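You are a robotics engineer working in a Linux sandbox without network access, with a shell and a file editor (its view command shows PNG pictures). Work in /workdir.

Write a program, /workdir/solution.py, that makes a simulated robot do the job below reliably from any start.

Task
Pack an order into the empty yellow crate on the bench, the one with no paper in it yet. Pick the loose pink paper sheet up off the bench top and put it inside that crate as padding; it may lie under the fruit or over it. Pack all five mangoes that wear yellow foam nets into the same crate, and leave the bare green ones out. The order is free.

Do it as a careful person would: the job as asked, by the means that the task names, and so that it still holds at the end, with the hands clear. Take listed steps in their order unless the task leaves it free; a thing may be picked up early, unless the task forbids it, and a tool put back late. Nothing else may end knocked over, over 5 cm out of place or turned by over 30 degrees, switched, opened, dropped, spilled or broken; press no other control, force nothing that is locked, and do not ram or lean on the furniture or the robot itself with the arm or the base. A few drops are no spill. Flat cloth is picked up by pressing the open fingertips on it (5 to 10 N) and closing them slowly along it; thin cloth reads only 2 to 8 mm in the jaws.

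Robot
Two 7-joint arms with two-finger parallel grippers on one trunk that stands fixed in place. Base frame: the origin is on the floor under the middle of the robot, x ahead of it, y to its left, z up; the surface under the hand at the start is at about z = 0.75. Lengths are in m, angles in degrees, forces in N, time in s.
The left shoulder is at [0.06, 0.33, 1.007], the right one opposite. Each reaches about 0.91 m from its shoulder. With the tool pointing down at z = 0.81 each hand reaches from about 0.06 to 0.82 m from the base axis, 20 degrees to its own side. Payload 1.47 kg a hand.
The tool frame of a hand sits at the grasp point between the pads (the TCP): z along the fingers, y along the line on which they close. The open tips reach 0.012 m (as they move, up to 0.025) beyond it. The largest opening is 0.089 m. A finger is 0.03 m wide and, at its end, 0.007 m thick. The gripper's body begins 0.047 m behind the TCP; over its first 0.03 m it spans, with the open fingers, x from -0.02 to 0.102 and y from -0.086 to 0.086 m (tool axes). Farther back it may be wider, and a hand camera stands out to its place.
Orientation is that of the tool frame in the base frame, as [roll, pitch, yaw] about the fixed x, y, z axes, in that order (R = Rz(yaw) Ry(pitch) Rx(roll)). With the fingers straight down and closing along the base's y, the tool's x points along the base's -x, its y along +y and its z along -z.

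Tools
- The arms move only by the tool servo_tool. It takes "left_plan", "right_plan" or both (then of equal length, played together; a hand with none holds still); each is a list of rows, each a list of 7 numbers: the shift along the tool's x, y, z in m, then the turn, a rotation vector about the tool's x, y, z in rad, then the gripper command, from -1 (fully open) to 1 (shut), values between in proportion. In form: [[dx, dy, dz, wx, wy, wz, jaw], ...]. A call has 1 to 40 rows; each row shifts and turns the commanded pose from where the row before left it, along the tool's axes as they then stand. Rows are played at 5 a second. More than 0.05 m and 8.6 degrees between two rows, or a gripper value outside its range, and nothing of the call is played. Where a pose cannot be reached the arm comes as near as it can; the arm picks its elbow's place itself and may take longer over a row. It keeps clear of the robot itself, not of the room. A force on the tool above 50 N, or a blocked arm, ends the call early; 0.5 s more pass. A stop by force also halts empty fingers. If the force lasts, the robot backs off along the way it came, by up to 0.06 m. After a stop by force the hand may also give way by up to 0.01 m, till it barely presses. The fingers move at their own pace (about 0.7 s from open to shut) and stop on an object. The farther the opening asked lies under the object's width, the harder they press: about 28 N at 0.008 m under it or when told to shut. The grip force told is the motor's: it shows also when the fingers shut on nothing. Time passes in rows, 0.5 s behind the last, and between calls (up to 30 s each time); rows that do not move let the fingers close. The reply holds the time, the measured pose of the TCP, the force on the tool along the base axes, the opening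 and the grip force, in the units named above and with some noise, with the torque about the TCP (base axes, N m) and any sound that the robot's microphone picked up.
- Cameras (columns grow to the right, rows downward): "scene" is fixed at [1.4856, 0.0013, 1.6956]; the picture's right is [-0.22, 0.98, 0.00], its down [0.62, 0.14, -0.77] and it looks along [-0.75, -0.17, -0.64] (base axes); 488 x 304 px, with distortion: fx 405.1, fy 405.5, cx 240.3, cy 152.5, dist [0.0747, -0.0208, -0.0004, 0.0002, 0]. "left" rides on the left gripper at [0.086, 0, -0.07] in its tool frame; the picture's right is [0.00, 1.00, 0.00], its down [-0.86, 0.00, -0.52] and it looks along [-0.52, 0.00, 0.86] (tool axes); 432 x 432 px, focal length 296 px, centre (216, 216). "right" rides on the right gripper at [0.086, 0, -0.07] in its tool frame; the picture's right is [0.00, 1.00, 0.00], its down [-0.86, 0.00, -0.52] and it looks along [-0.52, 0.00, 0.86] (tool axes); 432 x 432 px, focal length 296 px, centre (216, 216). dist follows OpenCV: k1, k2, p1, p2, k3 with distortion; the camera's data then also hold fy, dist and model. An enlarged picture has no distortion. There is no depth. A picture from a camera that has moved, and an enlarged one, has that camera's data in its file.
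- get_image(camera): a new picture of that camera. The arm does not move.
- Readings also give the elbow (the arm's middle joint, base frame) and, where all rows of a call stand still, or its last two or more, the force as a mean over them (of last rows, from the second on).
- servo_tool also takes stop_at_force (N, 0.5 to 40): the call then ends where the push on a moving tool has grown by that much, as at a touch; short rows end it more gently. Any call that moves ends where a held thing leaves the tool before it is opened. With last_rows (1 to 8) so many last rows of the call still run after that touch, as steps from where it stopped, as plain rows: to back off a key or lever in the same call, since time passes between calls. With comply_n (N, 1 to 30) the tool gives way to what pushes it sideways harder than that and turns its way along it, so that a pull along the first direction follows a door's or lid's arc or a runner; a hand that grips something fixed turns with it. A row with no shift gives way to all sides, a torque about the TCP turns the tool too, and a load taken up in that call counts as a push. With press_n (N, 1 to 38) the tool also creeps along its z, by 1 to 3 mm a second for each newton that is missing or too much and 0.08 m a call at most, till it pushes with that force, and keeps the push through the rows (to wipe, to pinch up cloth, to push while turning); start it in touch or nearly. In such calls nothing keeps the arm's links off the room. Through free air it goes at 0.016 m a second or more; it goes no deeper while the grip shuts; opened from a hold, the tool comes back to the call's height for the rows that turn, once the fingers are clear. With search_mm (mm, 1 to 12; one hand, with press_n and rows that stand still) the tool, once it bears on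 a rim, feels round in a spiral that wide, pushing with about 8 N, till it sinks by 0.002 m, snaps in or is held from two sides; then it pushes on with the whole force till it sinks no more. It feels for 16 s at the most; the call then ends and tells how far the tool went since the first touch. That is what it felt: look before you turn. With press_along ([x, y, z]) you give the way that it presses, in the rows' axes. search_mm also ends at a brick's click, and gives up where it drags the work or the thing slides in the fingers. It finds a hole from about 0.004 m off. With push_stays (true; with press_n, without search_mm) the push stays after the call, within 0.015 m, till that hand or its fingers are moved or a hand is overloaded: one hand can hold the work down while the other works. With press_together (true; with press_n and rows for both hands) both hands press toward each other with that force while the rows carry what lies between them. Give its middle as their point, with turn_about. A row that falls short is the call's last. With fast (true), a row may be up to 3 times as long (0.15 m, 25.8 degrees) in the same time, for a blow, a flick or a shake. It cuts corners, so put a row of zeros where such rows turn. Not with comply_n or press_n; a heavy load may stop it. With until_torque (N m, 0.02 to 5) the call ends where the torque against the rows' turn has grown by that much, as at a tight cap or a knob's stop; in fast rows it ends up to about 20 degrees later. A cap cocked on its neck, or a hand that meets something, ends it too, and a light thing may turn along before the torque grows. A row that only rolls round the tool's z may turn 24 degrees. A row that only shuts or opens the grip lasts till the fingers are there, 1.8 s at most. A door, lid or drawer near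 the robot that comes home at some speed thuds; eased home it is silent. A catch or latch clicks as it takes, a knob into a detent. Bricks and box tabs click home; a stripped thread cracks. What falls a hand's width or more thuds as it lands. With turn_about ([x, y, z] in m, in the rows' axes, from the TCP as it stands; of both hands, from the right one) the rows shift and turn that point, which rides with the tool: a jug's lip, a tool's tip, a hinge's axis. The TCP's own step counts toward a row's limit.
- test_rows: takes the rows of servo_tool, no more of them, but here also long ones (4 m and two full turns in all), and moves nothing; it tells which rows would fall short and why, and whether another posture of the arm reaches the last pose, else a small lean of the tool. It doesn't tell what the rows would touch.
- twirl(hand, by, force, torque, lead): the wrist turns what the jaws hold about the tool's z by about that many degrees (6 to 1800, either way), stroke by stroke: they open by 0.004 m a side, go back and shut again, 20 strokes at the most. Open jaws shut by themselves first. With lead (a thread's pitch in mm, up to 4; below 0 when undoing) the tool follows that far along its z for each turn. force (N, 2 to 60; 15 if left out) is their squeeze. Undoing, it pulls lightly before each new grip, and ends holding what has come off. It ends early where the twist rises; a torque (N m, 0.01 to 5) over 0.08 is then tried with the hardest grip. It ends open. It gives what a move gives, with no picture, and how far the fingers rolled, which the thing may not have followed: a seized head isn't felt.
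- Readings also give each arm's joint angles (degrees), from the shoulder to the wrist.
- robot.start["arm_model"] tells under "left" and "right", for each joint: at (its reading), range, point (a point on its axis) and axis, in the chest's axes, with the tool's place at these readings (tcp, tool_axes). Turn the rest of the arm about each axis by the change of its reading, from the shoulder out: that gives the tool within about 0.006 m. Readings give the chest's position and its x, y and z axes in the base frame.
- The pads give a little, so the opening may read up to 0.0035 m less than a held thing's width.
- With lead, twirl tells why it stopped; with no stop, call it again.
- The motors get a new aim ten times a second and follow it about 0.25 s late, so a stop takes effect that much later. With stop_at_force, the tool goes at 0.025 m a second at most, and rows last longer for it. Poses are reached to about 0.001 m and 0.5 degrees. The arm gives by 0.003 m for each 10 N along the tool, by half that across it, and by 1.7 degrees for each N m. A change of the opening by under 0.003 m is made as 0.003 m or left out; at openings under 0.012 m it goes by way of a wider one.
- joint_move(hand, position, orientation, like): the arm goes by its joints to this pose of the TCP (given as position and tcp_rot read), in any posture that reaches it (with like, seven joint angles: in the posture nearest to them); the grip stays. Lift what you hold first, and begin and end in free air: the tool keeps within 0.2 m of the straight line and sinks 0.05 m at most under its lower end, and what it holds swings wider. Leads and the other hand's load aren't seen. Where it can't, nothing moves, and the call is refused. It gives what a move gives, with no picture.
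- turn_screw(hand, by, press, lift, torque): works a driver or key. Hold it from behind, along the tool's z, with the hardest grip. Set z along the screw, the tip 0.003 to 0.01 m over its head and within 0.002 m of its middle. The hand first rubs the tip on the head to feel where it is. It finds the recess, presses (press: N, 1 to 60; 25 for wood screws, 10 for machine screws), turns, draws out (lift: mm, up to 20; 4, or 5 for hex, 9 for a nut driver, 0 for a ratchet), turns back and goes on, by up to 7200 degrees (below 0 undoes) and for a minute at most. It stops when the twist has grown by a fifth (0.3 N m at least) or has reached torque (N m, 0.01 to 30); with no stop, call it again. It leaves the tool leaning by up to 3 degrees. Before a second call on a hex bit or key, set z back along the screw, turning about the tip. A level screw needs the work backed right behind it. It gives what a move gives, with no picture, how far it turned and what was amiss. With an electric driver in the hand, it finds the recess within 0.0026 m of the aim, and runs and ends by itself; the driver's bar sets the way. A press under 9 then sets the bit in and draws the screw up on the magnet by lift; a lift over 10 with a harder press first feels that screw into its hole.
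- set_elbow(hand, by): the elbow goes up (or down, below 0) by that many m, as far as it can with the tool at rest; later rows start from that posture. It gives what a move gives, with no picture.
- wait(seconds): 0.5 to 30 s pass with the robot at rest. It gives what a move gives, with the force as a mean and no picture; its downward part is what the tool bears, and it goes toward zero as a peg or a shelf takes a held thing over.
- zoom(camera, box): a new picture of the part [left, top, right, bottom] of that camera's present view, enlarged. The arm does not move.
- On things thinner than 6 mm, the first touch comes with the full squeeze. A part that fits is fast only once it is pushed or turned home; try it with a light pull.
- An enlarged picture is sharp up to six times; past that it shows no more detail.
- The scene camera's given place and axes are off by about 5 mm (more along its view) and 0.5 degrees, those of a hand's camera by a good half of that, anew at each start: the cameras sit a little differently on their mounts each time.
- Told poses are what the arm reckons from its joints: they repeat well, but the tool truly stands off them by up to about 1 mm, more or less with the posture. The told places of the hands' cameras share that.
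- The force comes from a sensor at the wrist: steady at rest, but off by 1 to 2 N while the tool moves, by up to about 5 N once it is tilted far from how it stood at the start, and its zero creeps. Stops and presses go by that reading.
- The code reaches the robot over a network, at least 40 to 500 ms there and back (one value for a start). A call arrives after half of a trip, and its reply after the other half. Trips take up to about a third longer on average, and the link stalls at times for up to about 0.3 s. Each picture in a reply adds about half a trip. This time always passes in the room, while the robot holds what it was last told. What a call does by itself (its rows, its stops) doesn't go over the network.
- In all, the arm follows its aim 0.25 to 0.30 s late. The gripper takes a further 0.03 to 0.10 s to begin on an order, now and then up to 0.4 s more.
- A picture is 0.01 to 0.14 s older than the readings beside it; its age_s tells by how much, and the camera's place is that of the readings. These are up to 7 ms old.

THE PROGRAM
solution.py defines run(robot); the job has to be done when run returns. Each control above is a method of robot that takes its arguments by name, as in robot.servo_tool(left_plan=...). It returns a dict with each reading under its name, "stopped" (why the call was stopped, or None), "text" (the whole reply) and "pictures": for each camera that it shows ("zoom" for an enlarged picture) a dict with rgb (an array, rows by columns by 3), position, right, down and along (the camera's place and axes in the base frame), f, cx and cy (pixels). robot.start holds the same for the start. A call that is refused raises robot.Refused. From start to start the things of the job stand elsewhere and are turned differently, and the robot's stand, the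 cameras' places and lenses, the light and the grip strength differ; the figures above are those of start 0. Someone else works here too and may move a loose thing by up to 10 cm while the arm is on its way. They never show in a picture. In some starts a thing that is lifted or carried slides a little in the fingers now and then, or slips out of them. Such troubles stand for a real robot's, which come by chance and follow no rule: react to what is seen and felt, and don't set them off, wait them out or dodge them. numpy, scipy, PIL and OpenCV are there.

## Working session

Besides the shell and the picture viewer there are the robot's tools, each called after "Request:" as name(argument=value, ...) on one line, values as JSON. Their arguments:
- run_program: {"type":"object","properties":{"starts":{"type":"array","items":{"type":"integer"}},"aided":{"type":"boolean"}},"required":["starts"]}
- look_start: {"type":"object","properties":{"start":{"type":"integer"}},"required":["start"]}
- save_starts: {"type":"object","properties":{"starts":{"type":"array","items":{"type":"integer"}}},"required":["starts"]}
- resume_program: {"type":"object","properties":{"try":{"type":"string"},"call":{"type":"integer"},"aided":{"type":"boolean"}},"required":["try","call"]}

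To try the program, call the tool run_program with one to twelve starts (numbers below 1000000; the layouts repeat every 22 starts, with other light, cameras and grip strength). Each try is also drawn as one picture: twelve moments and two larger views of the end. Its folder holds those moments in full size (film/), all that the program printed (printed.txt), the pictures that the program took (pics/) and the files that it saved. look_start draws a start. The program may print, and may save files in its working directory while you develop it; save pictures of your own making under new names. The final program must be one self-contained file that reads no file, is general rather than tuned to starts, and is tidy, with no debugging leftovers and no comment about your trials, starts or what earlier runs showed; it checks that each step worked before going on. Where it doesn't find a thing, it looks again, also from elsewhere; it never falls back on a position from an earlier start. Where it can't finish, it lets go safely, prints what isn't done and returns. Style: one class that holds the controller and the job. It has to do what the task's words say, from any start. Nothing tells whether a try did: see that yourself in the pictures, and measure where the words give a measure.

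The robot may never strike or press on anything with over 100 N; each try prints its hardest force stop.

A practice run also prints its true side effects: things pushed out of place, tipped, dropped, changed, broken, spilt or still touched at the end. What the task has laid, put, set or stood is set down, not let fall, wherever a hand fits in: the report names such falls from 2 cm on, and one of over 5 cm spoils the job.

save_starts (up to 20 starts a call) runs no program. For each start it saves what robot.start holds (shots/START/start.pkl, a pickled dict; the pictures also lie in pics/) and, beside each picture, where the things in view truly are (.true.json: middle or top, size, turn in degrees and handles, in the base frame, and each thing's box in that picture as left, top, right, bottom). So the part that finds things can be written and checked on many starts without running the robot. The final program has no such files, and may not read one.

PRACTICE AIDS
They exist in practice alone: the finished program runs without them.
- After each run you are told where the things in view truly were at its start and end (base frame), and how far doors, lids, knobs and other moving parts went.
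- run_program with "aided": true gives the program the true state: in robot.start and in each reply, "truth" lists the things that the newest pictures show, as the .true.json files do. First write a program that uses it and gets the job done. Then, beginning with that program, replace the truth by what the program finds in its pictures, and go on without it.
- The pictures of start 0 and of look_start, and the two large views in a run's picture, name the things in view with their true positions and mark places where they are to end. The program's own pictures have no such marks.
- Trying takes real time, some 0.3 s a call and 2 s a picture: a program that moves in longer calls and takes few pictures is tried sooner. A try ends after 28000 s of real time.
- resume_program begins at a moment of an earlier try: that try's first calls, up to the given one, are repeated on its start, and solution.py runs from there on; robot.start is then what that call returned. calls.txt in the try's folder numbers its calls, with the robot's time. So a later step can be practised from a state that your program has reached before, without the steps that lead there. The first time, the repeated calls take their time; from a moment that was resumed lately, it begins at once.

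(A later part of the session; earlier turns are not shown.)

Request:
run_program(starts=[2,3,4,5,6,7,8,22,23,31,32])

```text
start 2: the program ran to its end; ended at 353 s after 196 calls; force stops 0; side effects: none; picture: runs/010_start2/film.png
truly, at the start (base frame, m): pink paper sheet middle [0.44, -0.15, 0.751], its own corners [[0.286, 0.072, 0.75], [0.294, -0.378, 0.75], [0.594, -0.372, 0.75], [0.586, 0.077, 0.75]], 100% lying open; crate marked MEDIUM middle [0.8, -0.15, 0.825], turned -90.0 degrees; sleeved mango middle [0.465, 0.31, 0.782], turned 0.0 degrees; sleeved mango middle [0.412, 0.162, 0.781], turned 175.0 degrees; sleeved mango middle [0.814, 0.258, 0.782], turned 8.0 degrees; sleeved mango middle [0.353, -0.477, 0.782], turned -165.0 degrees; sleeved mango middle [0.46, -0.634, 0.779], turned -83.0 degrees
truly, at the end (base frame, m): pink paper sheet middle [0.785, -0.149, 0.776], its own corners [[0.657, 0.082, 0.781], [0.645, -0.365, 0.797], [0.9, -0.356, 0.837], [0.922, 0.057, 0.852]], 92% lying open; crate marked MEDIUM middle [0.8, -0.15, 0.825], turned -90.0 degrees; sleeved mango middle [0.726, -0.198, 0.791], turned 21.0 degrees; sleeved mango middle [0.771, -0.089, 0.789], turned 133.0 degrees; sleeved mango middle [0.748, 0.031, 0.79], turned -43.0 degrees; sleeved mango middle [0.744, -0.295, 0.79], turned 158.0 degrees; sleeved mango middle [0.868, -0.233, 0.788], turned 22.0 degrees
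The order is packed.

start 3: the program ran to its end; ended at 554 s after 259 calls; force stops 0; side effects: crate medium was pushed out of place; netted is still touched; picture: runs/010_start3/film.png
truly, at the start (base frame, m): pink paper sheet middle [0.39, -0.1, 0.751], its own corners [[0.236, 0.122, 0.75], [0.244, -0.328, 0.75], [0.544, -0.322, 0.75], [0.536, 0.127, 0.75]], 100% lying open; crate marked MEDIUM middle [0.75, -0.1, 0.825], turned -90.0 degrees; sleeved mango middle [0.396, 0.334, 0.782], turned 68.0 degrees; sleeved mango middle [0.374, 0.187, 0.781], turned -5.0 degrees; sleeved mango middle [0.794, 0.323, 0.782], turned -161.0 degrees; sleeved mango middle [0.448, -0.449, 0.782], turned -24.0 degrees; sleeved mango middle [0.283, -0.645, 0.779], turned -1.0 degrees
truly, at the end (base frame, m): pink paper sheet middle [0.68, -0.106, 0.773], its own corners [[0.579, 0.125, 0.758], [0.577, -0.324, 0.775], [0.731, -0.25, 0.805], [0.812, 0.09, 0.828]], 74% lying open; crate marked MEDIUM middle [0.666, -0.103, 0.825], turned -86.0 degrees; sleeved mango middle [0.344, 0.205, 0.783], turned 92.0 degrees; sleeved mango middle [0.645, -0.152, 0.789], turned 25.0 degrees; sleeved mango middle [0.557, -0.079, 0.954], turned 176.0 degrees; sleeved mango middle [0.448, -0.449, 0.782], turned -24.0 degrees; sleeved mango middle [0.283, -0.645, 0.779], turned -1.0 degrees; foam sleeve middle [0.69, -0.434, 0.758], its own corners [[0.626, -0.41, 0.758], [0.63, -0.468, 0.76], [0.754, -0.459, 0.757], [0.75, -0.402, 0.76]], 100% lying open
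truly, parts that move: fruit scale tare button slides from 0 (shut) to 2 (open) mm: -0 at the start, -0 to -0 on the way, -0 at the end
Trying again: the left hand fell short (stopped in row 1 (left hand): the held thing left the tool; the commanded pose is now the measured one).
Trying again: the place on the bench isn't free.
Trying again: the place on the bench isn't free.
Trying again: the place on the bench isn't free.
Trying again: the place on the bench isn't free.
Trying again: the place on the bench isn't free.
Trying again: the place on the bench isn't free.
Trying again: the place on the bench isn't free.
Trying again: the place on the bench isn't free.
Trying again: the place on the bench isn't free.
Trying again: the place on the bench isn't free.
Trying again: the place on the bench isn't free.
Trying again: the place on the bench isn't free.
Trying again: the place on the bench isn't free.
Trying again: the place on the bench isn't free.
Trying again: the place on the bench isn't free.
Trying again: the place on the bench isn't free.
Trying again: the place on the bench isn't free.
Not done: the hands aren't parked, as the place on the bench isn't free.
Not done: 1 of 5 netted mangoes are seen in the crate.

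start 4: the program ran to its end; ended at 571 s after 402 calls; force stops 0; side effects: netted broken; picture: runs/010_start4/film.png
truly, at the start (base frame, m): pink paper sheet middle [0.44, -0.1, 0.751], its own corners [[0.286, 0.122, 0.75], [0.294, -0.328, 0.75], [0.594, -0.322, 0.75], [0.586, 0.127, 0.75]], 100% lying open; crate marked MEDIUM middle [0.8, -0.1, 0.825], turned -90.0 degrees; sleeved mango middle [0.383, 0.332, 0.782], turned 52.0 degrees; sleeved mango middle [0.387, 0.197, 0.781], turned 172.0 degrees; sleeved mango middle [0.732, 0.329, 0.782], turned -89.0 degrees; sleeved mango middle [0.524, -0.431, 0.782], turned 179.0 degrees; sleeved mango middle [0.344, -0.668, 0.779], turned 118.0 degrees
truly, at the end (base frame, m): pink paper sheet middle [0.441, -0.106, 0.751], its own corners [[0.286, 0.116, 0.75], [0.296, -0.334, 0.75], [0.596, -0.327, 0.75], [0.585, 0.122, 0.75]], 100% lying open; crate marked MEDIUM middle [0.8, -0.1, 0.825], turned -90.0 degrees; sleeved mango middle [0.742, -0.213, 0.79], turned 23.0 degrees; sleeved mango middle [0.74, 0.017, 0.789], turned 134.0 degrees; sleeved mango middle [0.884, -0.224, 0.79], turned 23.0 degrees; sleeved mango middle [0.744, -0.098, 0.79], turned -158.0 degrees; sleeved mango middle [0.862, -0.119, 0.787], turned -158.0 degrees
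Trying again: the sheet wasn't found lying still on the bench.
Trying again: the sheet wasn't found lying still on the bench.
Trying again: the sheet wasn't found lying still on the bench.
Trying again: the sheet wasn't found lying still on the bench.
Not done: the sheet isn't seen lying inside the crate.

start 5: the program ran to its end; ended at 430 s after 242 calls; force stops 0; side effects: none; picture: runs/010_start5/film.png
truly, at the start (base frame, m): pink paper sheet middle [0.39, -0.1, 0.751], its own corners [[0.236, 0.122, 0.75], [0.244, -0.328, 0.75], [0.544, -0.322, 0.75], [0.536, 0.127, 0.75]], 100% lying open; crate marked MEDIUM middle [0.793, -0.123, 0.825], turned -89.0 degrees; sleeved mango middle [0.336, 0.338, 0.782], turned -146.0 degrees; sleeved mango middle [0.368, 0.198, 0.781], turned 0.0 degrees; sleeved mango middle [0.671, 0.247, 0.782], turned 96.0 degrees; sleeved mango middle [0.426, -0.534, 0.782], turned -87.0 degrees; sleeved mango middle [0.399, -0.747, 0.779], turned -102.0 degrees
truly, at the end (base frame, m): pink paper sheet middle [0.803, -0.13, 0.769], its own corners [[0.696, 0.102, 0.758], [0.658, -0.332, 0.794], [0.917, -0.357, 0.796], [0.934, 0.085, 0.759]], 84% lying open; crate marked MEDIUM middle [0.793, -0.123, 0.825], turned -89.0 degrees; sleeved mango middle [0.728, -0.24, 0.79], turned -159.0 degrees; sleeved mango middle [0.727, 0.005, 0.789], turned -45.0 degrees; sleeved mango middle [0.885, -0.238, 0.79], turned -157.0 degrees; sleeved mango middle [0.707, -0.125, 0.79], turned 27.0 degrees; sleeved mango middle [0.842, -0.141, 0.792], turned 29.0 degrees
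truly, parts that move: spray bottle trigger turns from 0 (shut) to 20 (open) degrees: -0 at the start, -0 to -0 on the way, -0 at the end; fruit scale tare button slides from 0 (shut) to 2 (open) mm: -0 at the start, -0 to -0 on the way, -0 at the end
The order is packed.

start 6: the program ran to its end; ended at 374 s after 207 calls; force stops 0; side effects: none; picture: runs/010_start6/film.png
truly, at the start (base frame, m): pink paper sheet middle [0.39, -0.1, 0.751], its own corners [[0.236, 0.122, 0.75], [0.244, -0.328, 0.75], [0.544, -0.322, 0.75], [0.536, 0.127, 0.75]], 100% lying open; crate marked MEDIUM middle [0.755, -0.086, 0.825], turned -92.0 degrees; sleeved mango middle [0.327, 0.345, 0.782], turned -98.0 degrees; sleeved mango middle [0.481, 0.325, 0.781], turned -65.0 degrees; sleeved mango middle [0.792, 0.298, 0.782], turned -127.0 degrees; sleeved mango middle [0.29, -0.479, 0.782], turned 176.0 degrees; sleeved mango middle [0.356, -0.604, 0.779], turned 18.0 degrees
truly, at the end (base frame, m): pink paper sheet middle [0.737, -0.088, 0.768], its own corners [[0.612, 0.137, 0.786], [0.628, -0.311, 0.765], [0.835, -0.315, 0.798], [0.876, 0.124, 0.797]], 81% lying open; crate marked MEDIUM middle [0.755, -0.086, 0.825], turned -92.0 degrees; sleeved mango middle [0.695, -0.115, 0.792], turned 135.0 degrees; sleeved mango middle [0.705, 0.044, 0.789], turned -25.0 degrees; sleeved mango middle [0.802, -0.061, 0.79], turned -160.0 degrees; sleeved mango middle [0.679, -0.238, 0.797], turned -137.0 degrees; sleeved mango middle [0.804, -0.209, 0.788], turned 21.0 degrees
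The order is packed.

start 7: the program ran to its end; ended at 319 s after 186 calls; force stops 0; side effects: none; picture: runs/010_start7/film.png
truly, at the start (base frame, m): pink paper sheet middle [0.39, -0.05, 0.751], its own corners [[0.236, 0.172, 0.75], [0.244, -0.278, 0.75], [0.544, -0.272, 0.75], [0.536, 0.177, 0.75]], 100% lying open; crate marked MEDIUM middle [0.75, -0.05, 0.825], turned -90.0 degrees; sleeved mango middle [0.322, 0.369, 0.782], turned -25.0 degrees; sleeved mango middle [0.365, 0.222, 0.781], turned 5.0 degrees; sleeved mango middle [0.597, 0.337, 0.782], turned 127.0 degrees; sleeved mango middle [0.563, -0.439, 0.782], turned 90.0 degrees; sleeved mango middle [0.369, -0.483, 0.779], turned -103.0 degrees
truly, at the end (base frame, m): pink paper sheet middle [0.75, -0.052, 0.768], its own corners [[0.638, 0.177, 0.762], [0.633, -0.27, 0.77], [0.843, -0.284, 0.788], [0.89, 0.159, 0.758]], 79% lying open; crate marked MEDIUM middle [0.75, -0.05, 0.825], turned -90.0 degrees; sleeved mango middle [0.689, -0.048, 0.791], turned -46.0 degrees; sleeved mango middle [0.818, 0.017, 0.789], turned -24.0 degrees; sleeved mango middle [0.688, 0.08, 0.79], turned 120.0 degrees; sleeved mango middle [0.694, -0.153, 0.795], turned -158.0 degrees; sleeved mango middle [0.813, -0.17, 0.788], turned 24.0 degrees
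truly, parts that move: spray bottle trigger turns from 0 (shut) to 20 (open) degrees: -0 at the start, -0 to -0 on the way, -0 at the end
The order is packed.

start 8: the program ran to its end; ended at 465 s after 224 calls; force stops 0; side effects: none; picture: runs/010_start8/film.png
truly, at the start (base frame, m): pink paper sheet middle [0.44, -0.15, 0.751], its own corners [[0.286, 0.072, 0.75], [0.294, -0.378, 0.75], [0.594, -0.372, 0.75], [0.586, 0.077, 0.75]], 100% lying open; crate marked MEDIUM middle [0.8, -0.15, 0.825], turned -90.0 degrees; sleeved mango middle [0.64, 0.317, 0.782], turned 1.0 degrees; sleeved mango middle [0.418, 0.148, 0.781], turned 0.0 degrees; sleeved mango middle [0.813, 0.217, 0.782], turned 14.0 degrees; sleeved mango middle [0.311, -0.446, 0.782], turned 166.0 degrees; sleeved mango middle [0.491, -0.626, 0.779], turned 143.0 degrees
truly, at the end (base frame, m): pink paper sheet middle [0.787, -0.153, 0.771], its own corners [[0.69, 0.076, 0.777], [0.712, -0.339, 0.807], [0.844, -0.344, 0.825], [0.909, 0.062, 0.774]], 71% lying open; crate marked MEDIUM middle [0.8, -0.15, 0.825], turned -90.0 degrees; sleeved mango middle [0.736, -0.078, 0.79], turned -53.0 degrees; sleeved mango middle [0.858, -0.166, 0.793], turned 0.0 degrees; sleeved mango middle [0.727, -0.299, 0.79], turned -23.0 degrees; sleeved mango middle [0.874, -0.269, 0.79], turned 180.0 degrees; sleeved mango middle [0.743, -0.196, 0.792], turned 158.0 degrees
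truly, parts that move: spray bottle trigger turns from 0 (shut) to 20 (open) degrees: -0 at the start, -0 to -0 on the way, -0 at the end
The order is packed.

start 22: the program ran to its end; ended at 371 s after 194 calls; force stops 0; side effects: none; picture: runs/010_start22/film.png
truly, at the start (base frame, m): pink paper sheet middle [0.44, -0.1, 0.751], its own corners [[0.286, 0.122, 0.75], [0.294, -0.328, 0.75], [0.594, -0.322, 0.75], [0.586, 0.127, 0.75]], 100% lying open; crate marked MEDIUM middle [0.8, -0.1, 0.825], turned -90.0 degrees; sleeved mango middle [0.337, 0.346, 0.782], turned -163.0 degrees; sleeved mango middle [0.442, 0.193, 0.781], turned -1.0 degrees; sleeved mango middle [0.594, 0.277, 0.782], turned -92.0 degrees; sleeved mango middle [0.548, -0.507, 0.782], turned -28.0 degrees; sleeved mango middle [0.58, -0.74, 0.779], turned 154.0 degrees
truly, at the end (base frame, m): pink paper sheet middle [0.793, -0.1, 0.772], its own corners [[0.659, 0.114, 0.794], [0.667, -0.324, 0.804], [0.888, -0.245, 0.882], [0.911, 0.131, 0.774]], 85% lying open; crate marked MEDIUM middle [0.8, -0.1, 0.825], turned -90.0 degrees; sleeved mango middle [0.736, 0.042, 0.792], turned 134.0 degrees; sleeved mango middle [0.853, 0.043, 0.789], turned -42.0 degrees; sleeved mango middle [0.777, -0.08, 0.79], turned -52.0 degrees; sleeved mango middle [0.729, -0.217, 0.79], turned 44.0 degrees; sleeved mango middle [0.842, -0.215, 0.788], turned -152.0 degrees
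truly, parts that move: fruit scale tare button slides from 0 (shut) to 2 (open) mm: -0 at the start, -0 to -0 on the way, -0 at the end
Trying again: the mango slipped out of the fingers.
The order is packed.

start 23: the program ran to its end; ended at 469 s after 382 calls; force stops 0; side effects: netted on the floor; sleeved mango was let fall 4 cm into its place; picture: runs/010_start23/film.png
truly, at the start (base frame, m): pink paper sheet middle [0.44, -0.15, 0.751], its own corners [[0.286, 0.072, 0.75], [0.294, -0.378, 0.75], [0.594, -0.372, 0.75], [0.586, 0.077, 0.75]], 100% lying open; crate marked MEDIUM middle [0.8, -0.15, 0.825], turned -90.0 degrees; sleeved mango middle [0.397, 0.268, 0.782], turned 0.0 degrees; sleeved mango middle [0.389, 0.172, 0.781], turned 7.0 degrees; sleeved mango middle [0.766, 0.217, 0.782], turned -5.0 degrees; sleeved mango middle [0.288, -0.545, 0.782], turned -75.0 degrees; sleeved mango middle [0.54, -0.569, 0.779], turned 164.0 degrees
truly, at the end (base frame, m): pink paper sheet middle [0.451, -0.149, 0.751], its own corners [[0.308, 0.081, 0.75], [0.295, -0.369, 0.75], [0.594, -0.378, 0.75], [0.608, 0.072, 0.75]], 100% lying open; crate marked MEDIUM middle [0.801, -0.151, 0.825], turned -90.0 degrees; sleeved mango middle [0.722, -0.303, 0.79], turned -47.0 degrees; sleeved mango middle [0.819, -0.028, 0.789], turned -5.0 degrees; sleeved mango middle [0.751, -0.093, 0.79], turned -49.0 degrees; sleeved mango middle [0.852, -0.305, 0.787], turned 157.0 degrees
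Trying again: the sheet wasn't found lying still on the bench.
Trying again: the sheet wasn't found lying still on the bench.
Trying again: the sheet wasn't found lying still on the bench.
Trying again: the sheet wasn't found lying still on the bench.
Trying again: the right hand fell short (stopped in row 1 (right hand): the held thing left the tool; the commanded pose is now the measured one).
Not done: the sheet isn't seen lying inside the crate.
Not done: 4 of 5 netted mangoes are seen in the crate.

start 31: the program ran to its end; ended at 390 s after 204 calls; force stops 0; side effects: none; picture: runs/010_start31/film.png
truly, at the start (base frame, m): pink paper sheet middle [0.39, -0.15, 0.751], its own corners [[0.236, 0.072, 0.75], [0.244, -0.378, 0.75], [0.544, -0.372, 0.75], [0.536, 0.077, 0.75]], 100% lying open; crate marked MEDIUM middle [0.777, -0.116, 0.825], turned -91.0 degrees; sleeved mango middle [0.385, 0.297, 0.782], turned -177.0 degrees; sleeved mango middle [0.463, 0.175, 0.781], turned 4.0 degrees; sleeved mango middle [0.655, 0.221, 0.782], turned -171.0 degrees; sleeved mango middle [0.431, -0.481, 0.782], turned 42.0 degrees; sleeved mango middle [0.256, -0.605, 0.779], turned -51.0 degrees
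truly, at the end (base frame, m): pink paper sheet middle [0.793, -0.11, 0.773], its own corners [[0.658, 0.102, 0.77], [0.678, -0.336, 0.803], [0.932, -0.299, 0.836], [0.855, 0.12, 0.816]], 84% lying open; crate marked MEDIUM middle [0.777, -0.116, 0.825], turned -91.0 degrees; sleeved mango middle [0.715, 0.008, 0.791], turned 134.0 degrees; sleeved mango middle [0.73, -0.138, 0.789], turned -45.0 degrees; sleeved mango middle [0.713, -0.248, 0.79], turned 157.0 degrees; sleeved mango middle [0.846, -0.077, 0.79], turned 21.0 degrees; sleeved mango middle [0.853, -0.201, 0.788], turned 24.0 degrees
truly, parts that move: spray bottle trigger turns from 0 (shut) to 20 (open) degrees: -0 at the start, -0 to -0 on the way, -0 at the end
The order is packed.

start 32: the program ran to its end; ended at 395 s after 229 calls; force stops 0; side effects: none; picture: runs/010_start32/film.png
truly, at the start (base frame, m): pink paper sheet middle [0.39, -0.1, 0.751], its own corners [[0.236, 0.122, 0.75], [0.244, -0.328, 0.75], [0.544, -0.322, 0.75], [0.536, 0.127, 0.75]], 100% lying open; crate marked MEDIUM middle [0.801, -0.106, 0.825], turned 85.0 degrees; sleeved mango middle [0.284, 0.341, 0.782], turned -29.0 degrees; sleeved mango middle [0.327, 0.199, 0.781], turned 164.0 degrees; sleeved mango middle [0.523, 0.3, 0.782], turned -93.0 degrees; sleeved mango middle [0.583, -0.498, 0.782], turned 93.0 degrees; sleeved mango middle [0.279, -0.68, 0.779], turned 30.0 degrees
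truly, at the end (base frame, m): pink paper sheet middle [0.784, -0.097, 0.769], its own corners [[0.705, 0.139, 0.797], [0.639, -0.3, 0.769], [0.856, -0.34, 0.776], [0.939, 0.098, 0.804]], 81% lying open; crate marked MEDIUM middle [0.801, -0.106, 0.825], turned 85.0 degrees; sleeved mango middle [0.692, -0.232, 0.79], turned -57.0 degrees; sleeved mango middle [0.822, 0.019, 0.789], turned 155.0 degrees; sleeved mango middle [0.834, -0.23, 0.79], turned 17.0 degrees; sleeved mango middle [0.781, -0.156, 0.803], turned 176.0 degrees; sleeved mango middle [0.742, -0.059, 0.79], turned 41.0 degrees
truly, parts that move: fruit scale tare button slides from 0 (shut) to 2 (open) mm: -0 at the start, -0 to -0 on the way, -0 at the end
The order is packed.
```

```bash
cd /workdir; python3 dev/sum.py runs/010_start{2,4,5,6,7,8,22,23,31,32} | grep -v "still_there\|pack_sheet" | cut -c1-330
```

```text
===== runs/010_start2
ext max 0.467 grip max 11.1 jm 6
  l [ -1 -27  -5  48 -42  13 -52] [ 48  68  34 154   4  82  73]
  r [  -9  -44  -53   53  -17   15 -108] [ 45  64   4 165  32  86  56]
  pinch ['gap 0.0058 3.3', 'gap 0.0029 7.6', 'gap 0.0016 27.8', 'gap 0.0026 6.8']
  setdown [(0.7806, -2.1, True), (0.8017, -2.2, True), (0.8007, -3.0, True), (0.7886, -1.3, True), (0.7955, -1.4, True), (0.7929, -2.3, True), (0.7952, -1.6, True)]
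  slots ['r0.37', 'r0.08', 'l3.01', 'l11.4', 'r1.55', 'r2.96'] relays 1 room ['0.027', '0.027', '0.027', '0.025', '0.027', '0.027']
  surveys ['0+5', '0+5S', '0+5S', '1+4S', '2+3S', '3+2S', '4+1S', '5+0S']
===== runs/010_start4
ext max 0.464 grip max 13.0 jm 5
  l [ -18  -38   -2   47  -39   12 -100] [ 41  58  41 164  18  81  72]
  r [-18 -35 -54  48 -27  16 -88] [ 58  67   1 146  32  90  50]
   468    #224 servo_tool t=241.4  stopped in row 2 (left hand): the held thing left the tool; the commanded pose is now the measured one 
   470    #225 servo_tool t=243.1  stopped in row 2 (left hand): the held thing left the tool; the commanded pose is now the measured one 
   534    #252 servo_tool t=292.9  stopped in row 2 (left hand): the held thing left the tool; the commanded pose is now the measured one 
   579 << sight [{place=[  0.436  -0.053 178.852] netted=True whole=True quality=1.825}, False]
   854    #386 servo_tool t=537.6  stopped in row 2 (right hand): the held thing left the tool; the commanded pose is now the measured one 
  setdown [(0.7931, -2.6, True), (0.7814, -2.6, True), (0.7894, -2.0, True), (0.7797, -2.9, True), (0.7944, -1.3, True), (0.789, -3.2, True), (0.7889, -2.2, True)]
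  slots ['l1.46', 'r0.05', 'r0.06', 'r4.13', 'r4.91', 'r2.92', 'r0.04'] relays 2 room ['0.018', '0.027', '0.027', '0.022', '0.027', '0.027', '0.027']
  surveys ['0+5', '0+5', '0+5', '0+5', '0+5', '1+4', '1+4', '2+3', '2+3', '3+2', '4+1', '5+0']
===== runs/010_start5
ext max 0.466 grip max 13.2 jm 3
  l [-14 -53  -4  45 -50  12 -82] [ 41  57  46 176  14  85  79]
  r [ -10  -30  -55   50  -23   15 -110] [ 51  65   3 156  36  87  79]
  pinch ['gap 0.0016 27.8', 'gap 0.0032 5.9', 'gap 0.0016 27.7', 'gap 0.0024 4.1']
   268    #115 servo_tool t=197.2  stopped in row 2 (right hand): the held thing left the tool; the commanded pose is now the measured one 
  setdown [(0.8067, -3.3, True), (0.8002, -2.5, True), (0.7997, -2.7, True), (0.7819, -2.1, True), (0.7977, -3.2, True), (0.7905, -2.2, True), (0.7817, 0.4, True), (0.8275, -3.3, True), (0.8245, -3.6, True), (0.7938, -1.0, True), (0.8137, -3.0, True), (0.811, -2.4, True), (0.8268, -3.8, True), (0.8225, -2.2, True), (0.8217, -2.4
  slots ['l1.43', 'r1.78', 'r0.08', 'r4.37', 'r4.49', 'r2.95', 'r0.07'] relays 2 room ['0.027', '0.027', '0.027', '0.019', '0.027', '0.027', '0.027']
  surveys ['0+5', '0+5S', '1+4S', '1+4S', '2+3S', '2+3S', '3+2S', '4+1S', '5+0S']
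===== runs/010_start6
ext max 0.457 grip max 12.4 jm 10
  l [-20 -46 -11  51 -40  24 -90] [ 50  61  31 171  24  81  91]
  r [   7 -116 -102   47 -115   20  -94] [166  65 -14 166  31 145  59]
  pinch ['gap 0.0024 7.3', 'gap 0.0015 27.8', 'gap 0.0024 6.6', 'gap 0.0015 27.9']
   181    #74 servo_tool t=138.6  stopped in row 2 (left hand): the held thing left the tool; the commanded pose is now the measured one 
   300 << sight [{place=[  0.4    -0.041 179.322] netted=True whole=True quality=1.803}, False]
  setdown [(0.7897, -0.9, True), (0.8003, -3.4, True), (0.7982, -3.0, True), (0.7805, -2.9, True), (0.7865, -1.0, True), (0.7925, -2.0, True), (0.8058, -3.3, True), (0.8035, -2.8, True)]
  slots ['l0.05', 'l2.08', 'r1.93', 'r1.93', 'r0.97', 'r2.73'] relays 1 room ['0.027', '0.027', '0.022', '0.027', '0.027', '0.027']
  surveys ['0+5', '0+5S', '1+4S', '2+3S', '2+3S', '3+2S', '4+1S', '5+0S']
===== runs/010_start7
ext max 0.536 grip max 16.2 jm 8
  l [-15 -50 -15  47 -32  12 -74] [ 50  68  40 174  23  78  48]
  r [ 21 -45 -70  61 -39  23 -90] [ 73  58 -15 154  38  96 110]
  pinch ['gap 0.0015 27.1', 'gap 0.0041 5.9', 'gap 0.0015 28.2', 'gap 0.0028 2.7']
   132    #57 servo_tool t=94.8  stopped in row 2 (left hand): the held thing left the tool; the commanded pose is now the measured one 
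   134    #58 servo_tool t=96.5  stopped in row 2 (left hand): the held thing left the tool; the commanded pose is now the measured one 
   332    #141 servo_tool t=240.5  stopped in row 2 (right hand): the held thing left the tool; the commanded pose is now the measured one 
   398    #169 servo_tool t=288.1  stopped in row 2 (right hand): the held thing left the tool; the commanded pose is now the measured one 
  setdown [(0.8012, -1.3, True), (0.8009, -0.9, True), (0.7977, -2.3, True), (0.7933, -2.0, True), (0.7924, -2.1, True), (0.7998, -3.3, True)]
  slots ['l2.93', 'l0.16', 'l1.11', 'r1.93', 'r0.00'] relays 0 room ['0.027', '0.027', '0.027', '0.027', '0.027']
  surveys ['0+5', '0+5S', '1+4S', '2+3S', '3+2S', '4+1S', '5+0S']
===== runs/010_start8
ext max 0.469 grip max 11.1 jm 4
  l [ -2 -23  -5  48 -46  17 -49] [ 48  65  35 151  12  82  86]
  r [  -5  -55  -55   52  -36    9 -110] [ 73  65 -14 173  36  94  48]
  pinch ['gap 0.0052 3.4', 'gap 0.002 28.0', 'gap 0.0016 28.2', 'gap 0.002 27.8']
  setdown [(0.8152, -2.7, True), (0.8132, -2.9, True), (0.7836, -0.3, True), (0.8126, -2.4, True), (0.8117, -1.3, True), (0.7834, -2.8, True), (0.7907, -1.3, True), (0.8052, -2.5, True), (0.7993, -2.0, True), (0.7881, -1.0, True)]
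  slots ['l7.06', 'r0.36', 'r3.01', 'r2.74', 'r1.56', 'r1.62', 'r4.32'] relays 2 room ['0.027', '0.027', '0.027', '0.020', '0.027', '0.027', '0.027']
  surveys ['0+5', '0+5S', '1+4S', '1+4S', '2+3S', '2+3S', '3+2S', '4+1S', '5+0S']
===== runs/010_start22
ext max 0.468 grip max 11.7 jm 8
  l [  -6  -53  -37   45  -39   15 -105] [ 64  68  23 173  21  81  47]
  r [-11 -51 -97  48 -65  23 -98] [ 67  63   0 155  43  93  30]
  pinch ['gap 0.0068 4.2', 'gap 0.0027 8.2', 'gap 0.0015 24.6', 'gap 0.0024 7.3']
   177    #74 servo_tool t=148.4  stopped in row 2 (left hand): the held thing left the tool; the commanded pose is now the measured one 
   314    #132 servo_tool t=257.8  stopped in row 4 (right hand): the held thing left the tool; the commanded pose is now the measured one 
   316 !! pack_mango RuntimeError('the mango slipped out of the fingers')
  setdown [(0.7968, -1.0, True), (0.8004, -3.1, True), (0.795, -2.5, True), (0.7953, -2.4, True), (0.7927, -2.5, True), (0.8093, -3.4, True), (0.7966, -3.4, True)]
  slots ['l5.42', 'l7.63', 'l4.34', 'r1.98', 'r1.98', 'r1.24'] relays 0 room ['0.027', '0.027', '0.027', '0.027', '0.027', '0.027']
  surveys ['0+5', '0+5S', '1+4S', '2+3S', '3+2S', '3+2S', '4+1S', '5+0S']
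===== runs/010_start23
ext max 0.465 grip max 11.9 jm 7
  l [ -6 -39  -1  47 -47  11 -47] [ 45  69  44 164   7  94  77]
  r [ -9 -46 -54  47 -42  17 -94] [ 47  63  10 166  28  92  63]
   789    #360 servo_tool t=438.2  stopped in row 1 (right hand): the held thing left the tool; the commanded pose is now the measured one 
   791 !! pack_mango RuntimeError('the right hand fell short (stopped in row 1 (right hand): the held thing left the tool; the commanded pose is now the meas
  setdown [(0.801, -1.2, True), (0.7992, -2.9, True), (0.7991, -0.9, True), (0.8175, -3.5, True), (0.7945, -1.8, True), (0.7945, -2.2, True), (0.7899, -1.3, True), (0.7945, -0.8, True)]
  slots ['l4.20', 'l10.5', 'r1.77', 'r1.77', 'r2.27', 'r2.96'] relays 1 room ['0.023', '0.011', '0.027', '0.027', '0.027', '0.027']
  surveys ['0+5', '0+5', '0+5', '0+5', '0+5', '1+4', '2+3', '2+3', '3+2', '4+1', '4+0']
===== runs/010_start31
ext max 0.459 grip max 11.6 jm 10
  l [-21 -44  -6  48 -50  11 -52] [ 45  67  50 167  24  82  51]
  r [  -9  -99  -96   45 -121   20 -103] [175  63 -15 161  46 145  60]
  pinch ['gap 0.002 7.4', 'gap 0.0023 4.7', 'gap 0.002 7.2', 'gap 0.002 3.5']
   281 << sight [{place=[  0.411  -0.059 176.075] netted=True whole=True quality=1.799}, False]
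  setdown [(0.7991, -2.5, True), (0.7966, -0.8, True), (0.7871, -2.4, True), (0.7963, -2.5, True), (0.7923, -0.8, True), (0.794, -1.1, True)]
  slots ['l1.34', 'l4.21', 'r0.39', 'r0.39', 'r2.92', 'r2.91'] relays 1 room ['0.027', '0.027', '0.013', '0.027', '0.027', '0.027']
  surveys ['0+5', '0+5S', '1+4S', '2+3S', '2+3S', '3+2S', '4+1S', '5+0S']
===== runs/010_start32
ext max 0.479 grip max 12.7 jm 7
  l [ -12  -52  -22   45  -48   12 -111] [ 39  66  47 175  23  84  60]
  r [ -21  -32  -55   55  -22   15 -118] [ 59  59   4 156  33  88  74]
  pinch ['gap 0.002 9.0', 'gap 0.0016 23.8', 'gap 0.002 9.4', 'gap 0.0016 24.1']
   119    #50 servo_tool t=85.0  stopped in row 2 (left hand): the held thing left the tool; the commanded pose is now the measured one 
   304    #127 servo_tool t=220.7  stopped in row 2 (left hand): the held thing left the tool; the commanded pose is now the measured one 
   367    #153 servo_tool t=263.1  stopped in row 2 (right hand): the held thing left the tool; the commanded pose is now the measured one 
  setdown [(0.7927, -1.9, True), (0.7813, -2.3, True), (0.7941, -1.8, True), (0.7814, -3.8, True), (0.8182, -3.1, True), (0.8137, -3.4, True), (0.8107, -3.1, True), (0.8095, -3.3, True), (0.8067, -3.6, True), (0.8038, -1.9, True), (0.8021, -2.2, True), (0.7967, -2.0, True)]
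  slots ['l2.90', 'r1.87', 'r1.92', 'r1.87', 'r1.87', 'r1.18', 'r2.81'] relays 2 room ['0.027', '0.027', '0.027', '0.020', '0.027', '0.027', '0.027']
  surveys ['0+5', '0+5S', '1+4S', '1+4S', '2+3S', '2+3S', '3+2S', '4+1S', '5+0S']
```

```bash
cd /workdir; n=$(grep -n "left the tool" runs/010_start3/log.txt | head -1 | cut -d: -f1); sed -n "$((n-32)),$((n+40))p" runs/010_start3/log.txt | cut -c1-200
```

```text
   #111 pic right
== survey crate [ 0.904 -0.16  -4.205] scene [ 0.902 -0.166 -4.426] sheet True 
      {place=[   0.879   -0.207 -164.817] netted=True whole=True quality=1.854} IN
      {place=[  0.452  -0.452 156.564] netted=True whole=True quality=1.821}
      {place=[  0.285  -0.649 179.985] netted=True whole=True quality=1.784}
      {place=[ 0.394  0.339 68.256] netted=True whole=True quality=1.753}
      {place=[   0.796    0.33  -160.693] netted=True whole=True quality=1.750}
      {place=[  0.722  -0.748 166.605] netted=False whole=True quality=1.664}
      {place=[  0.732  -0.85  179.387] netted=False whole=False quality=1.548}
      {place=[   0.711   -0.623 -135.851] netted=False whole=False quality=1.346}
      {place=[  0.919  -0.506 173.267] netted=False whole=False quality=1.293}
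>> pack_mango [left, {place=[ 0.394  0.339 68.256] netted=True whole=True quality=1.753}]
   #112 servo_tool t=252.3   
         l [0.3888, 0.3252, 0.9754] F [-0.2, 0.0, 0.2] gap 0.0888 0.0 q [-1, -31, 7, 145, -7, 63, 76] ext 0.436
   #113 pic left
<< sight [{place=[ 0.39   0.335 66.356] netted=True whole=True quality=1.817}, True]
   #114 servo_tool t=255.2   
         l [0.3839, 0.3208, 0.8647] F [0.3, -0.1, 0.3] gap 0.0888 0.0 q [-2, -22, 9, 158, -10, 41, 80] ext 0.434
   #115 pic left
<< sight [{place=[ 0.391  0.334 66.777] netted=True whole=True quality=1.762}, True]
   #116 servo_tool t=257.2   
         l [0.3868, 0.3225, 0.8499] F [-0.3, 0.1, 0.2] gap 0.0888 0.1 q [-3, -18, 10, 158, -11, 38, 81] ext 0.433
   #117 servo_tool t=261.0 {'stop_at_force': 6}  
         l [0.3906, 0.3342, 0.7812] F [-0.2, -0.2, 0.1] gap 0.0888 0.1 q [-9, -4, 11, 160, -22, 23, 89] ext 0.436
<< reach_for_mango [{place=[ 0.391  0.334 66.777] netted=True whole=True quality=1.762}, {hand=left pose=[ 0.391  0.334  0.781 66.777  3.943  9.19 ] pitch=10.000 room=0.027 reachable=True cost=0.013}]
   #118 servo_tool t=262.6   
         l [0.3909, 0.3341, 0.7815] F [0.8, -1.1, 0.4] gap 0.0772 1.0 q [-9, -4, 10, 160, -21, 22, 88] ext 0.436
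   #119 servo_tool t=264.0   
         l [0.3898, 0.334, 0.7803] F [0.0, -0.2, 0.1] gap 0.0744 0.2 q [-9, -4, 10, 160, -22, 22, 88] ext 0.436
   #120 servo_tool t=265.4   
         l [0.3902, 0.3337, 0.7813] F [-3.2, -0.6, 5.3] gap 0.0692 14.8 q [-9, -4, 10, 160, -22, 22, 88] ext 0.436
<< plan_slot {hand=left pose=[  0.831   0.034   0.792 -71.705  30.949 -17.152] cost=246.850}
   #121 servo_tool t=267.0  stopped in row 1 (left hand): the held thing left the tool; the commanded pose is now the measured one 
         l [0.3896, 0.3317, 0.7911] F [-0.3, -1.5, -1.4] gap 0.0716 1.2 q [-8, -7, 10, 160, -19, 24, 86] ext 0.435
!! pack_mango RuntimeError('the left hand fell short (stopped in row 1 (left hand): the held thing left the tool; the commanded pose is now the measured one)')
   #122 servo_tool t=269.6   
         l [0.3891, 0.3317, 0.9757] F [0.0, -0.6, 0.1] gap 0.0712 0.2 q [-3, -31, 7, 145, -6, 63, 73] ext 0.432
>> survey [left]
   #123 servo_tool t=274.2   
         l [0.6118, -0.0527, 1.2497] F [-0.4, -0.5, -0.3] gap 0.0888 0.1 q [28, 28, 28, 48, -42, 81, 48] ext 0.330
   #124 pic left
   #125 servo_tool t=277.9   
         l [0.5107, 0.2401, 1.2502] F [-1.0, -0.8, -0.2] gap 0.0888 0.1 q [0, -18, 11, 98, -1, 74, 11] ext 0.437
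   #126 pic scene
   #127 pic left
   #128 pic right
== survey crate [ 0.903 -0.158 -4.262] scene [ 0.902 -0.166 -4.42 ] sheet True 
      {place=[  0.452  -0.452 156.55 ] netted=True whole=True quality=1.821}
      {place=[  0.285  -0.648 179.908] netted=True whole=True quality=1.785}
      {place=[ 0.342  0.208 89.543] netted=True whole=True quality=1.763}
      {place=[   0.796    0.33  -160.432] netted=True whole=True quality=1.749}
      {place=[   0.875   -0.201 -168.301] netted=True whole=True quality=1.732} IN
      {place=[  0.722  -0.748 166.369] netted=False whole=True quality=1.664}
      {place=[  0.732  -0.85  179.591] netted=False whole=False quality=1.547}
      {place=[ 0.711 -0.621 48.918] netted=False whole=False quality=1.388}
>> pack_mango [left, {place=[   0.796    0.33  -160.432] netted=True whole=True quality=1.749}]
   #129 servo_tool t=283.3   
         l [0.7752, 0.3224, 0.9781] F [0.0, -1.1, 1.1] gap 0.0888 0.1 q [-1, 41, 6, 61, -11, 64, 26] ext 0.443
   #130 pic left
<< sight [{place=[   0.792    0.328 -160.681] netted=True whole=True quality=1.865}, True]
   #131 servo_tool t=286.8   
         l [0.7718, 0.3208, 0.8615] F [0.1, -0.4, -0.1] gap 0.0888 0.0 q [-1, 44, 4, 75, -12, 48, 28] ext 0.442
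   #132 pic left
<< sight [{place=[   0.79     0.327 -160.286] netted=True whole=True quality=1.817}, True]
   #133 servo_tool t=288.9   
         l [0.7725, 0.3213, 0.8468] F [0.0, -0.3, -0.4] gap 0.0888 0.0 q [-1, 46, 5, 75, -12, 46, 28] ext 0.444
   #134 servo_tool t=293.4 {'stop_at_force': 6}  
         l [0.7909, 0.3261, 0.7816] F [0.1, -0.1, -0.4] gap 0.0888 0.0 q [-1, 55, 3, 69, -12, 42, 28] ext 0.443
<< reach_for_mango [{place=[   0.79     0.327 -160.286] netted=True whole=True quality=1.817}, {hand=left pose=[ 0.79   0.327  0.781 19.714 14.121  5.06 ] pitch=15.000 room=0.026 reachable=True cost=1
   #135 servo_tool t=295.8   
         l [0.7899, 0.3273, 0.7808] F [0.7, -1.1, -0.1] gap 0.0772 0.3 q [-1, 55, 3, 69, -12, 42, 28] ext 0.443
   #136 servo_tool t=297.1   
         l [0.7905, 0.327, 0.7812] F [0.1, -1.4, 0.0] gap 0.0744 0.3 q [-1, 55, 3, 69, -12, 42, 28] ext 0.443
```

View /workdir/runs/010_start3/film.png

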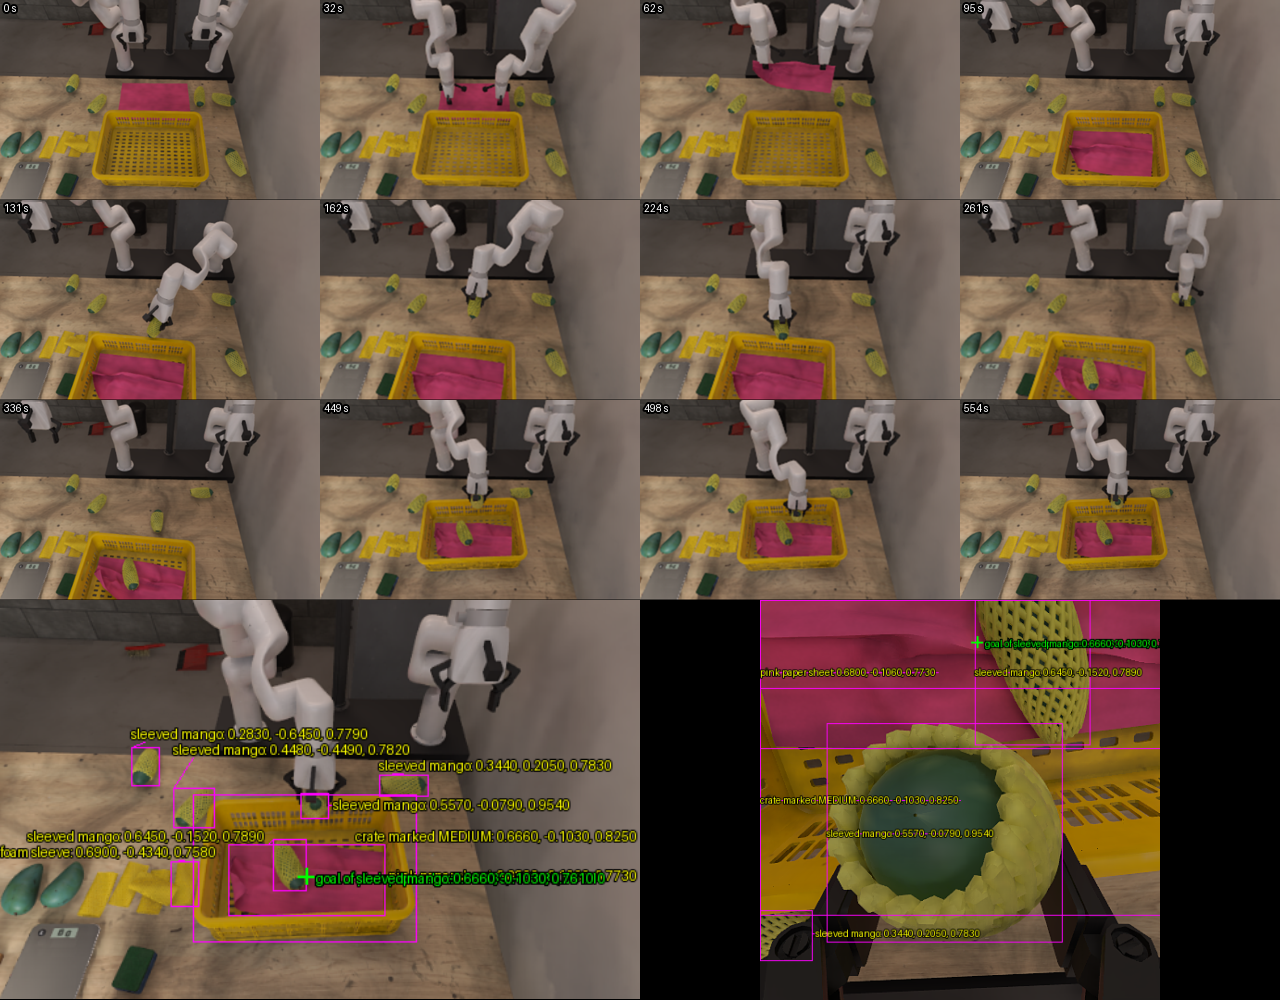

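```bash
cd /workdir; sed -n '84,150p' runs/010_start3/log.txt | cut -c1-200; echo ......; grep -n "survey crate" runs/010_start3/log.txt
```

```text
   #36 pic left
   #37 pic right
== survey crate [ 0.754 -0.102 -0.552] scene [ 0.749 -0.105  0.121] sheet True 
      {place=[  0.452  -0.452 156.831] netted=True whole=True quality=1.822}
      {place=[  0.374   0.193 173.432] netted=True whole=True quality=1.792}
      {place=[  0.285  -0.648 179.842] netted=True whole=True quality=1.784}
      {place=[   0.797    0.33  -159.781] netted=True whole=True quality=1.749}
      {place=[ 0.394  0.335 67.451] netted=True whole=True quality=1.720}
      {place=[  0.722  -0.748 166.325] netted=False whole=True quality=1.679}
      {place=[   0.733   -0.85  -179.837] netted=False whole=True quality=1.551}
      {place=[  0.917  -0.496 169.734] netted=False whole=True quality=1.401}
>> pack_mango [left, {place=[  0.374   0.193 173.432] netted=True whole=True quality=1.792}]
   #38 servo_tool t=100.1   
         l [0.3597, 0.1948, 0.9743] F [-0.2, -0.3, -0.4] gap 0.0888 0.0 q [2, -39, 21, 150, 12, 58, 8] ext 0.438
   #39 pic left
<< sight [{place=[  0.374   0.192 173.626] netted=True whole=True quality=1.841}, True]
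   #40 servo_tool t=103.0   
         l [0.3592, 0.1939, 0.8647] F [-0.2, -0.4, 0.2] gap 0.0888 0.0 q [2, -27, 26, 162, 15, 35, 9] ext 0.431
   #41 pic left
<< sight [{place=[  0.374   0.192 173.469] netted=True whole=True quality=1.776}, True]
   #42 servo_tool t=105.0   
         l [0.3614, 0.1932, 0.8504] F [-0.1, -0.2, 0.2] gap 0.0888 0.0 q [2, -24, 27, 163, 14, 30, 10] ext 0.429
   #43 servo_tool t=108.9 {'stop_at_force': 6}  
         l [0.374, 0.1918, 0.7811] F [-0.2, -0.4, 0.5] gap 0.0888 0.0 q [-9, -5, 35, 163, -1, 11, 20] ext 0.424
<< reach_for_mango [{place=[  0.374   0.192 173.469] netted=True whole=True quality=1.776}, {hand=left pose=[ 0.374  0.192  0.781 -6.531  9.935 -1.137] pitch=10.000 room=0.018 reachable=True cost=0.00
   #44 servo_tool t=110.5   
         l [0.374, 0.1916, 0.7812] F [-0.6, -1.1, 0.4] gap 0.0768 0.4 q [-9, -5, 35, 163, -1, 11, 20] ext 0.424
   #45 servo_tool t=111.9   
         l [0.3739, 0.1913, 0.7812] F [-0.7, -1.4, 0.6] gap 0.0744 0.8 q [-9, -5, 35, 163, -1, 11, 20] ext 0.424
   #46 servo_tool t=113.3   
         l [0.3737, 0.1912, 0.7814] F [-0.7, -1.1, 0.7] gap 0.0716 0.3 q [-9, -5, 35, 163, -1, 11, 20] ext 0.424
   #47 servo_tool t=114.7   
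         l [0.3737, 0.1909, 0.7814] F [-0.9, -1.4, 0.6] gap 0.068 0.7 q [-9, -5, 35, 163, -1, 11, 20] ext 0.424
   #48 servo_tool t=116.3   
         l [0.3738, 0.191, 0.7816] F [0.1, 0.4, 1.0] gap 0.066 4.1 q [-10, -5, 35, 163, -2, 12, 22] ext 0.423
   #49 servo_tool t=117.9   
         l [0.3739, 0.1908, 0.7816] F [-1.4, 0.6, 4.2] gap 0.0644 8.8 q [-10, -5, 35, 163, -2, 12, 22] ext 0.423
<< plan_slot {hand=left pose=[  0.692  -0.076   0.792 -45.552  12.605 -12.85 ] cost=1.450}
   #50 servo_tool t=123.8   
         l [0.3582, 0.1952, 0.8641] F [-0.3, -0.2, -2.9] gap 0.064 7.5 q [2, -28, 27, 162, 16, 34, 8] ext 0.429
   #51 servo_tool t=125.5   
         l [0.3603, 0.1939, 0.975] F [-0.4, -0.3, -3.1] gap 0.064 7.8 q [2, -39, 22, 150, 13, 58, 8] ext 0.436
   #52 servo_tool t=128.2   
         l [0.5259, 0.0579, 0.9762] F [-2.1, 0.3, -1.0] gap 0.064 8.1 q [1, 4, 30, 115, -3, 48, 6] ext 0.423
   #53 servo_tool t=130.7   
         l [0.6903, -0.075, 0.9762] F [-4.2, 2.0, 2.1] gap 0.0644 8.5 q [19, 51, 27, 50, -18, 66, -7] ext 0.339
   #54 pic scene
<< track_crate False
   #55 servo_tool t=133.0 {'stop_at_force': 4} stopped in row 3 (left hand): the force on the tool changed by as much as was asked; the commanded pose now lies on the row's line 
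         l [0.6905, -0.0758, 0.9747] F [-2.1, -0.1, -1.6] gap 0.064 7.7 q [19, 51, 27, 50, -18, 65, -7] ext 0.339
<< set_down False
<< plan_slot {hand=left pose=[  0.817   0.01    0.792 -23.052  31.285 -13.313] cost=2.968}
   #56 servo_tool t=137.3   
         l [0.8186, 0.0105, 0.9757] F [-0.2, -0.9, -3.2] gap 0.064 7.8 q [15, 56, 19, 46, -20, 45, 7] ext 0.366
   #57 pic scene
<< track_crate False
   #58 servo_tool t=142.5 {'stop_at_force': 4} stopped in row 17 (left hand): the force on the tool changed by as much as was asked; the commanded pose now lies on the row's lin 
         l [0.8184, 0.0114, 0.8999] F [-0.7, -0.8, -3.6] gap 0.064 7.6 q [14, 59, 17, 54, -21, 35, 9] ext 0.369
   #59 servo_tool t=144.2 {'stop_at_force': 4} stopped in row 4 (left hand): the force on the tool changed by as much as was asked; the commanded pose now lies on the row's line 
         l [0.818, 0.0106, 0.8971] F [0.0, -0.9, -2.6] gap 0.064 7.9 q [14, 59, 17, 55, -21, 35, 9] ext 0.369
   #60 servo_tool t=146.1   
         l [0.8171, 0.0099, 0.9746] F [-0.4, -0.7, -2.6] gap 0.064 8.4 q [15, 56, 18, 47, -19, 45, 7] ext 0.365
<< set_down False
<< plan_slot {hand=left pose=[  0.741  -0.127   0.792 -23.052  31.285 -13.313] cost=2.975}
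   #61 servo_tool t=150.8   
         l [0.7416, -0.1256, 0.9748] F [-0.1, -0.6, -2.6] gap 0.064 7.3 q [30, 56, 13, 46, -23, 47, 21] ext 0.303
   #62 pic scene
......
18:== survey crate [ 0.754 -0.102 -0.504] scene [ 0.749 -0.105 -0.   ] sheet False 
86:== survey crate [ 0.754 -0.102 -0.552] scene [ 0.749 -0.105  0.121] sheet True 
191:== survey crate [ 0.902 -0.156 -4.154] scene [ 0.903 -0.166 -4.551] sheet True 
260:== survey crate [ 0.904 -0.16  -4.205] scene [ 0.902 -0.166 -4.426] sheet True 
305:== survey crate [ 0.903 -0.158 -4.262] scene [ 0.902 -0.166 -4.42 ] sheet True 
372:== survey crate [ 0.903 -0.157 -4.215] scene [ 0.902 -0.166 -4.251] sheet True 
```

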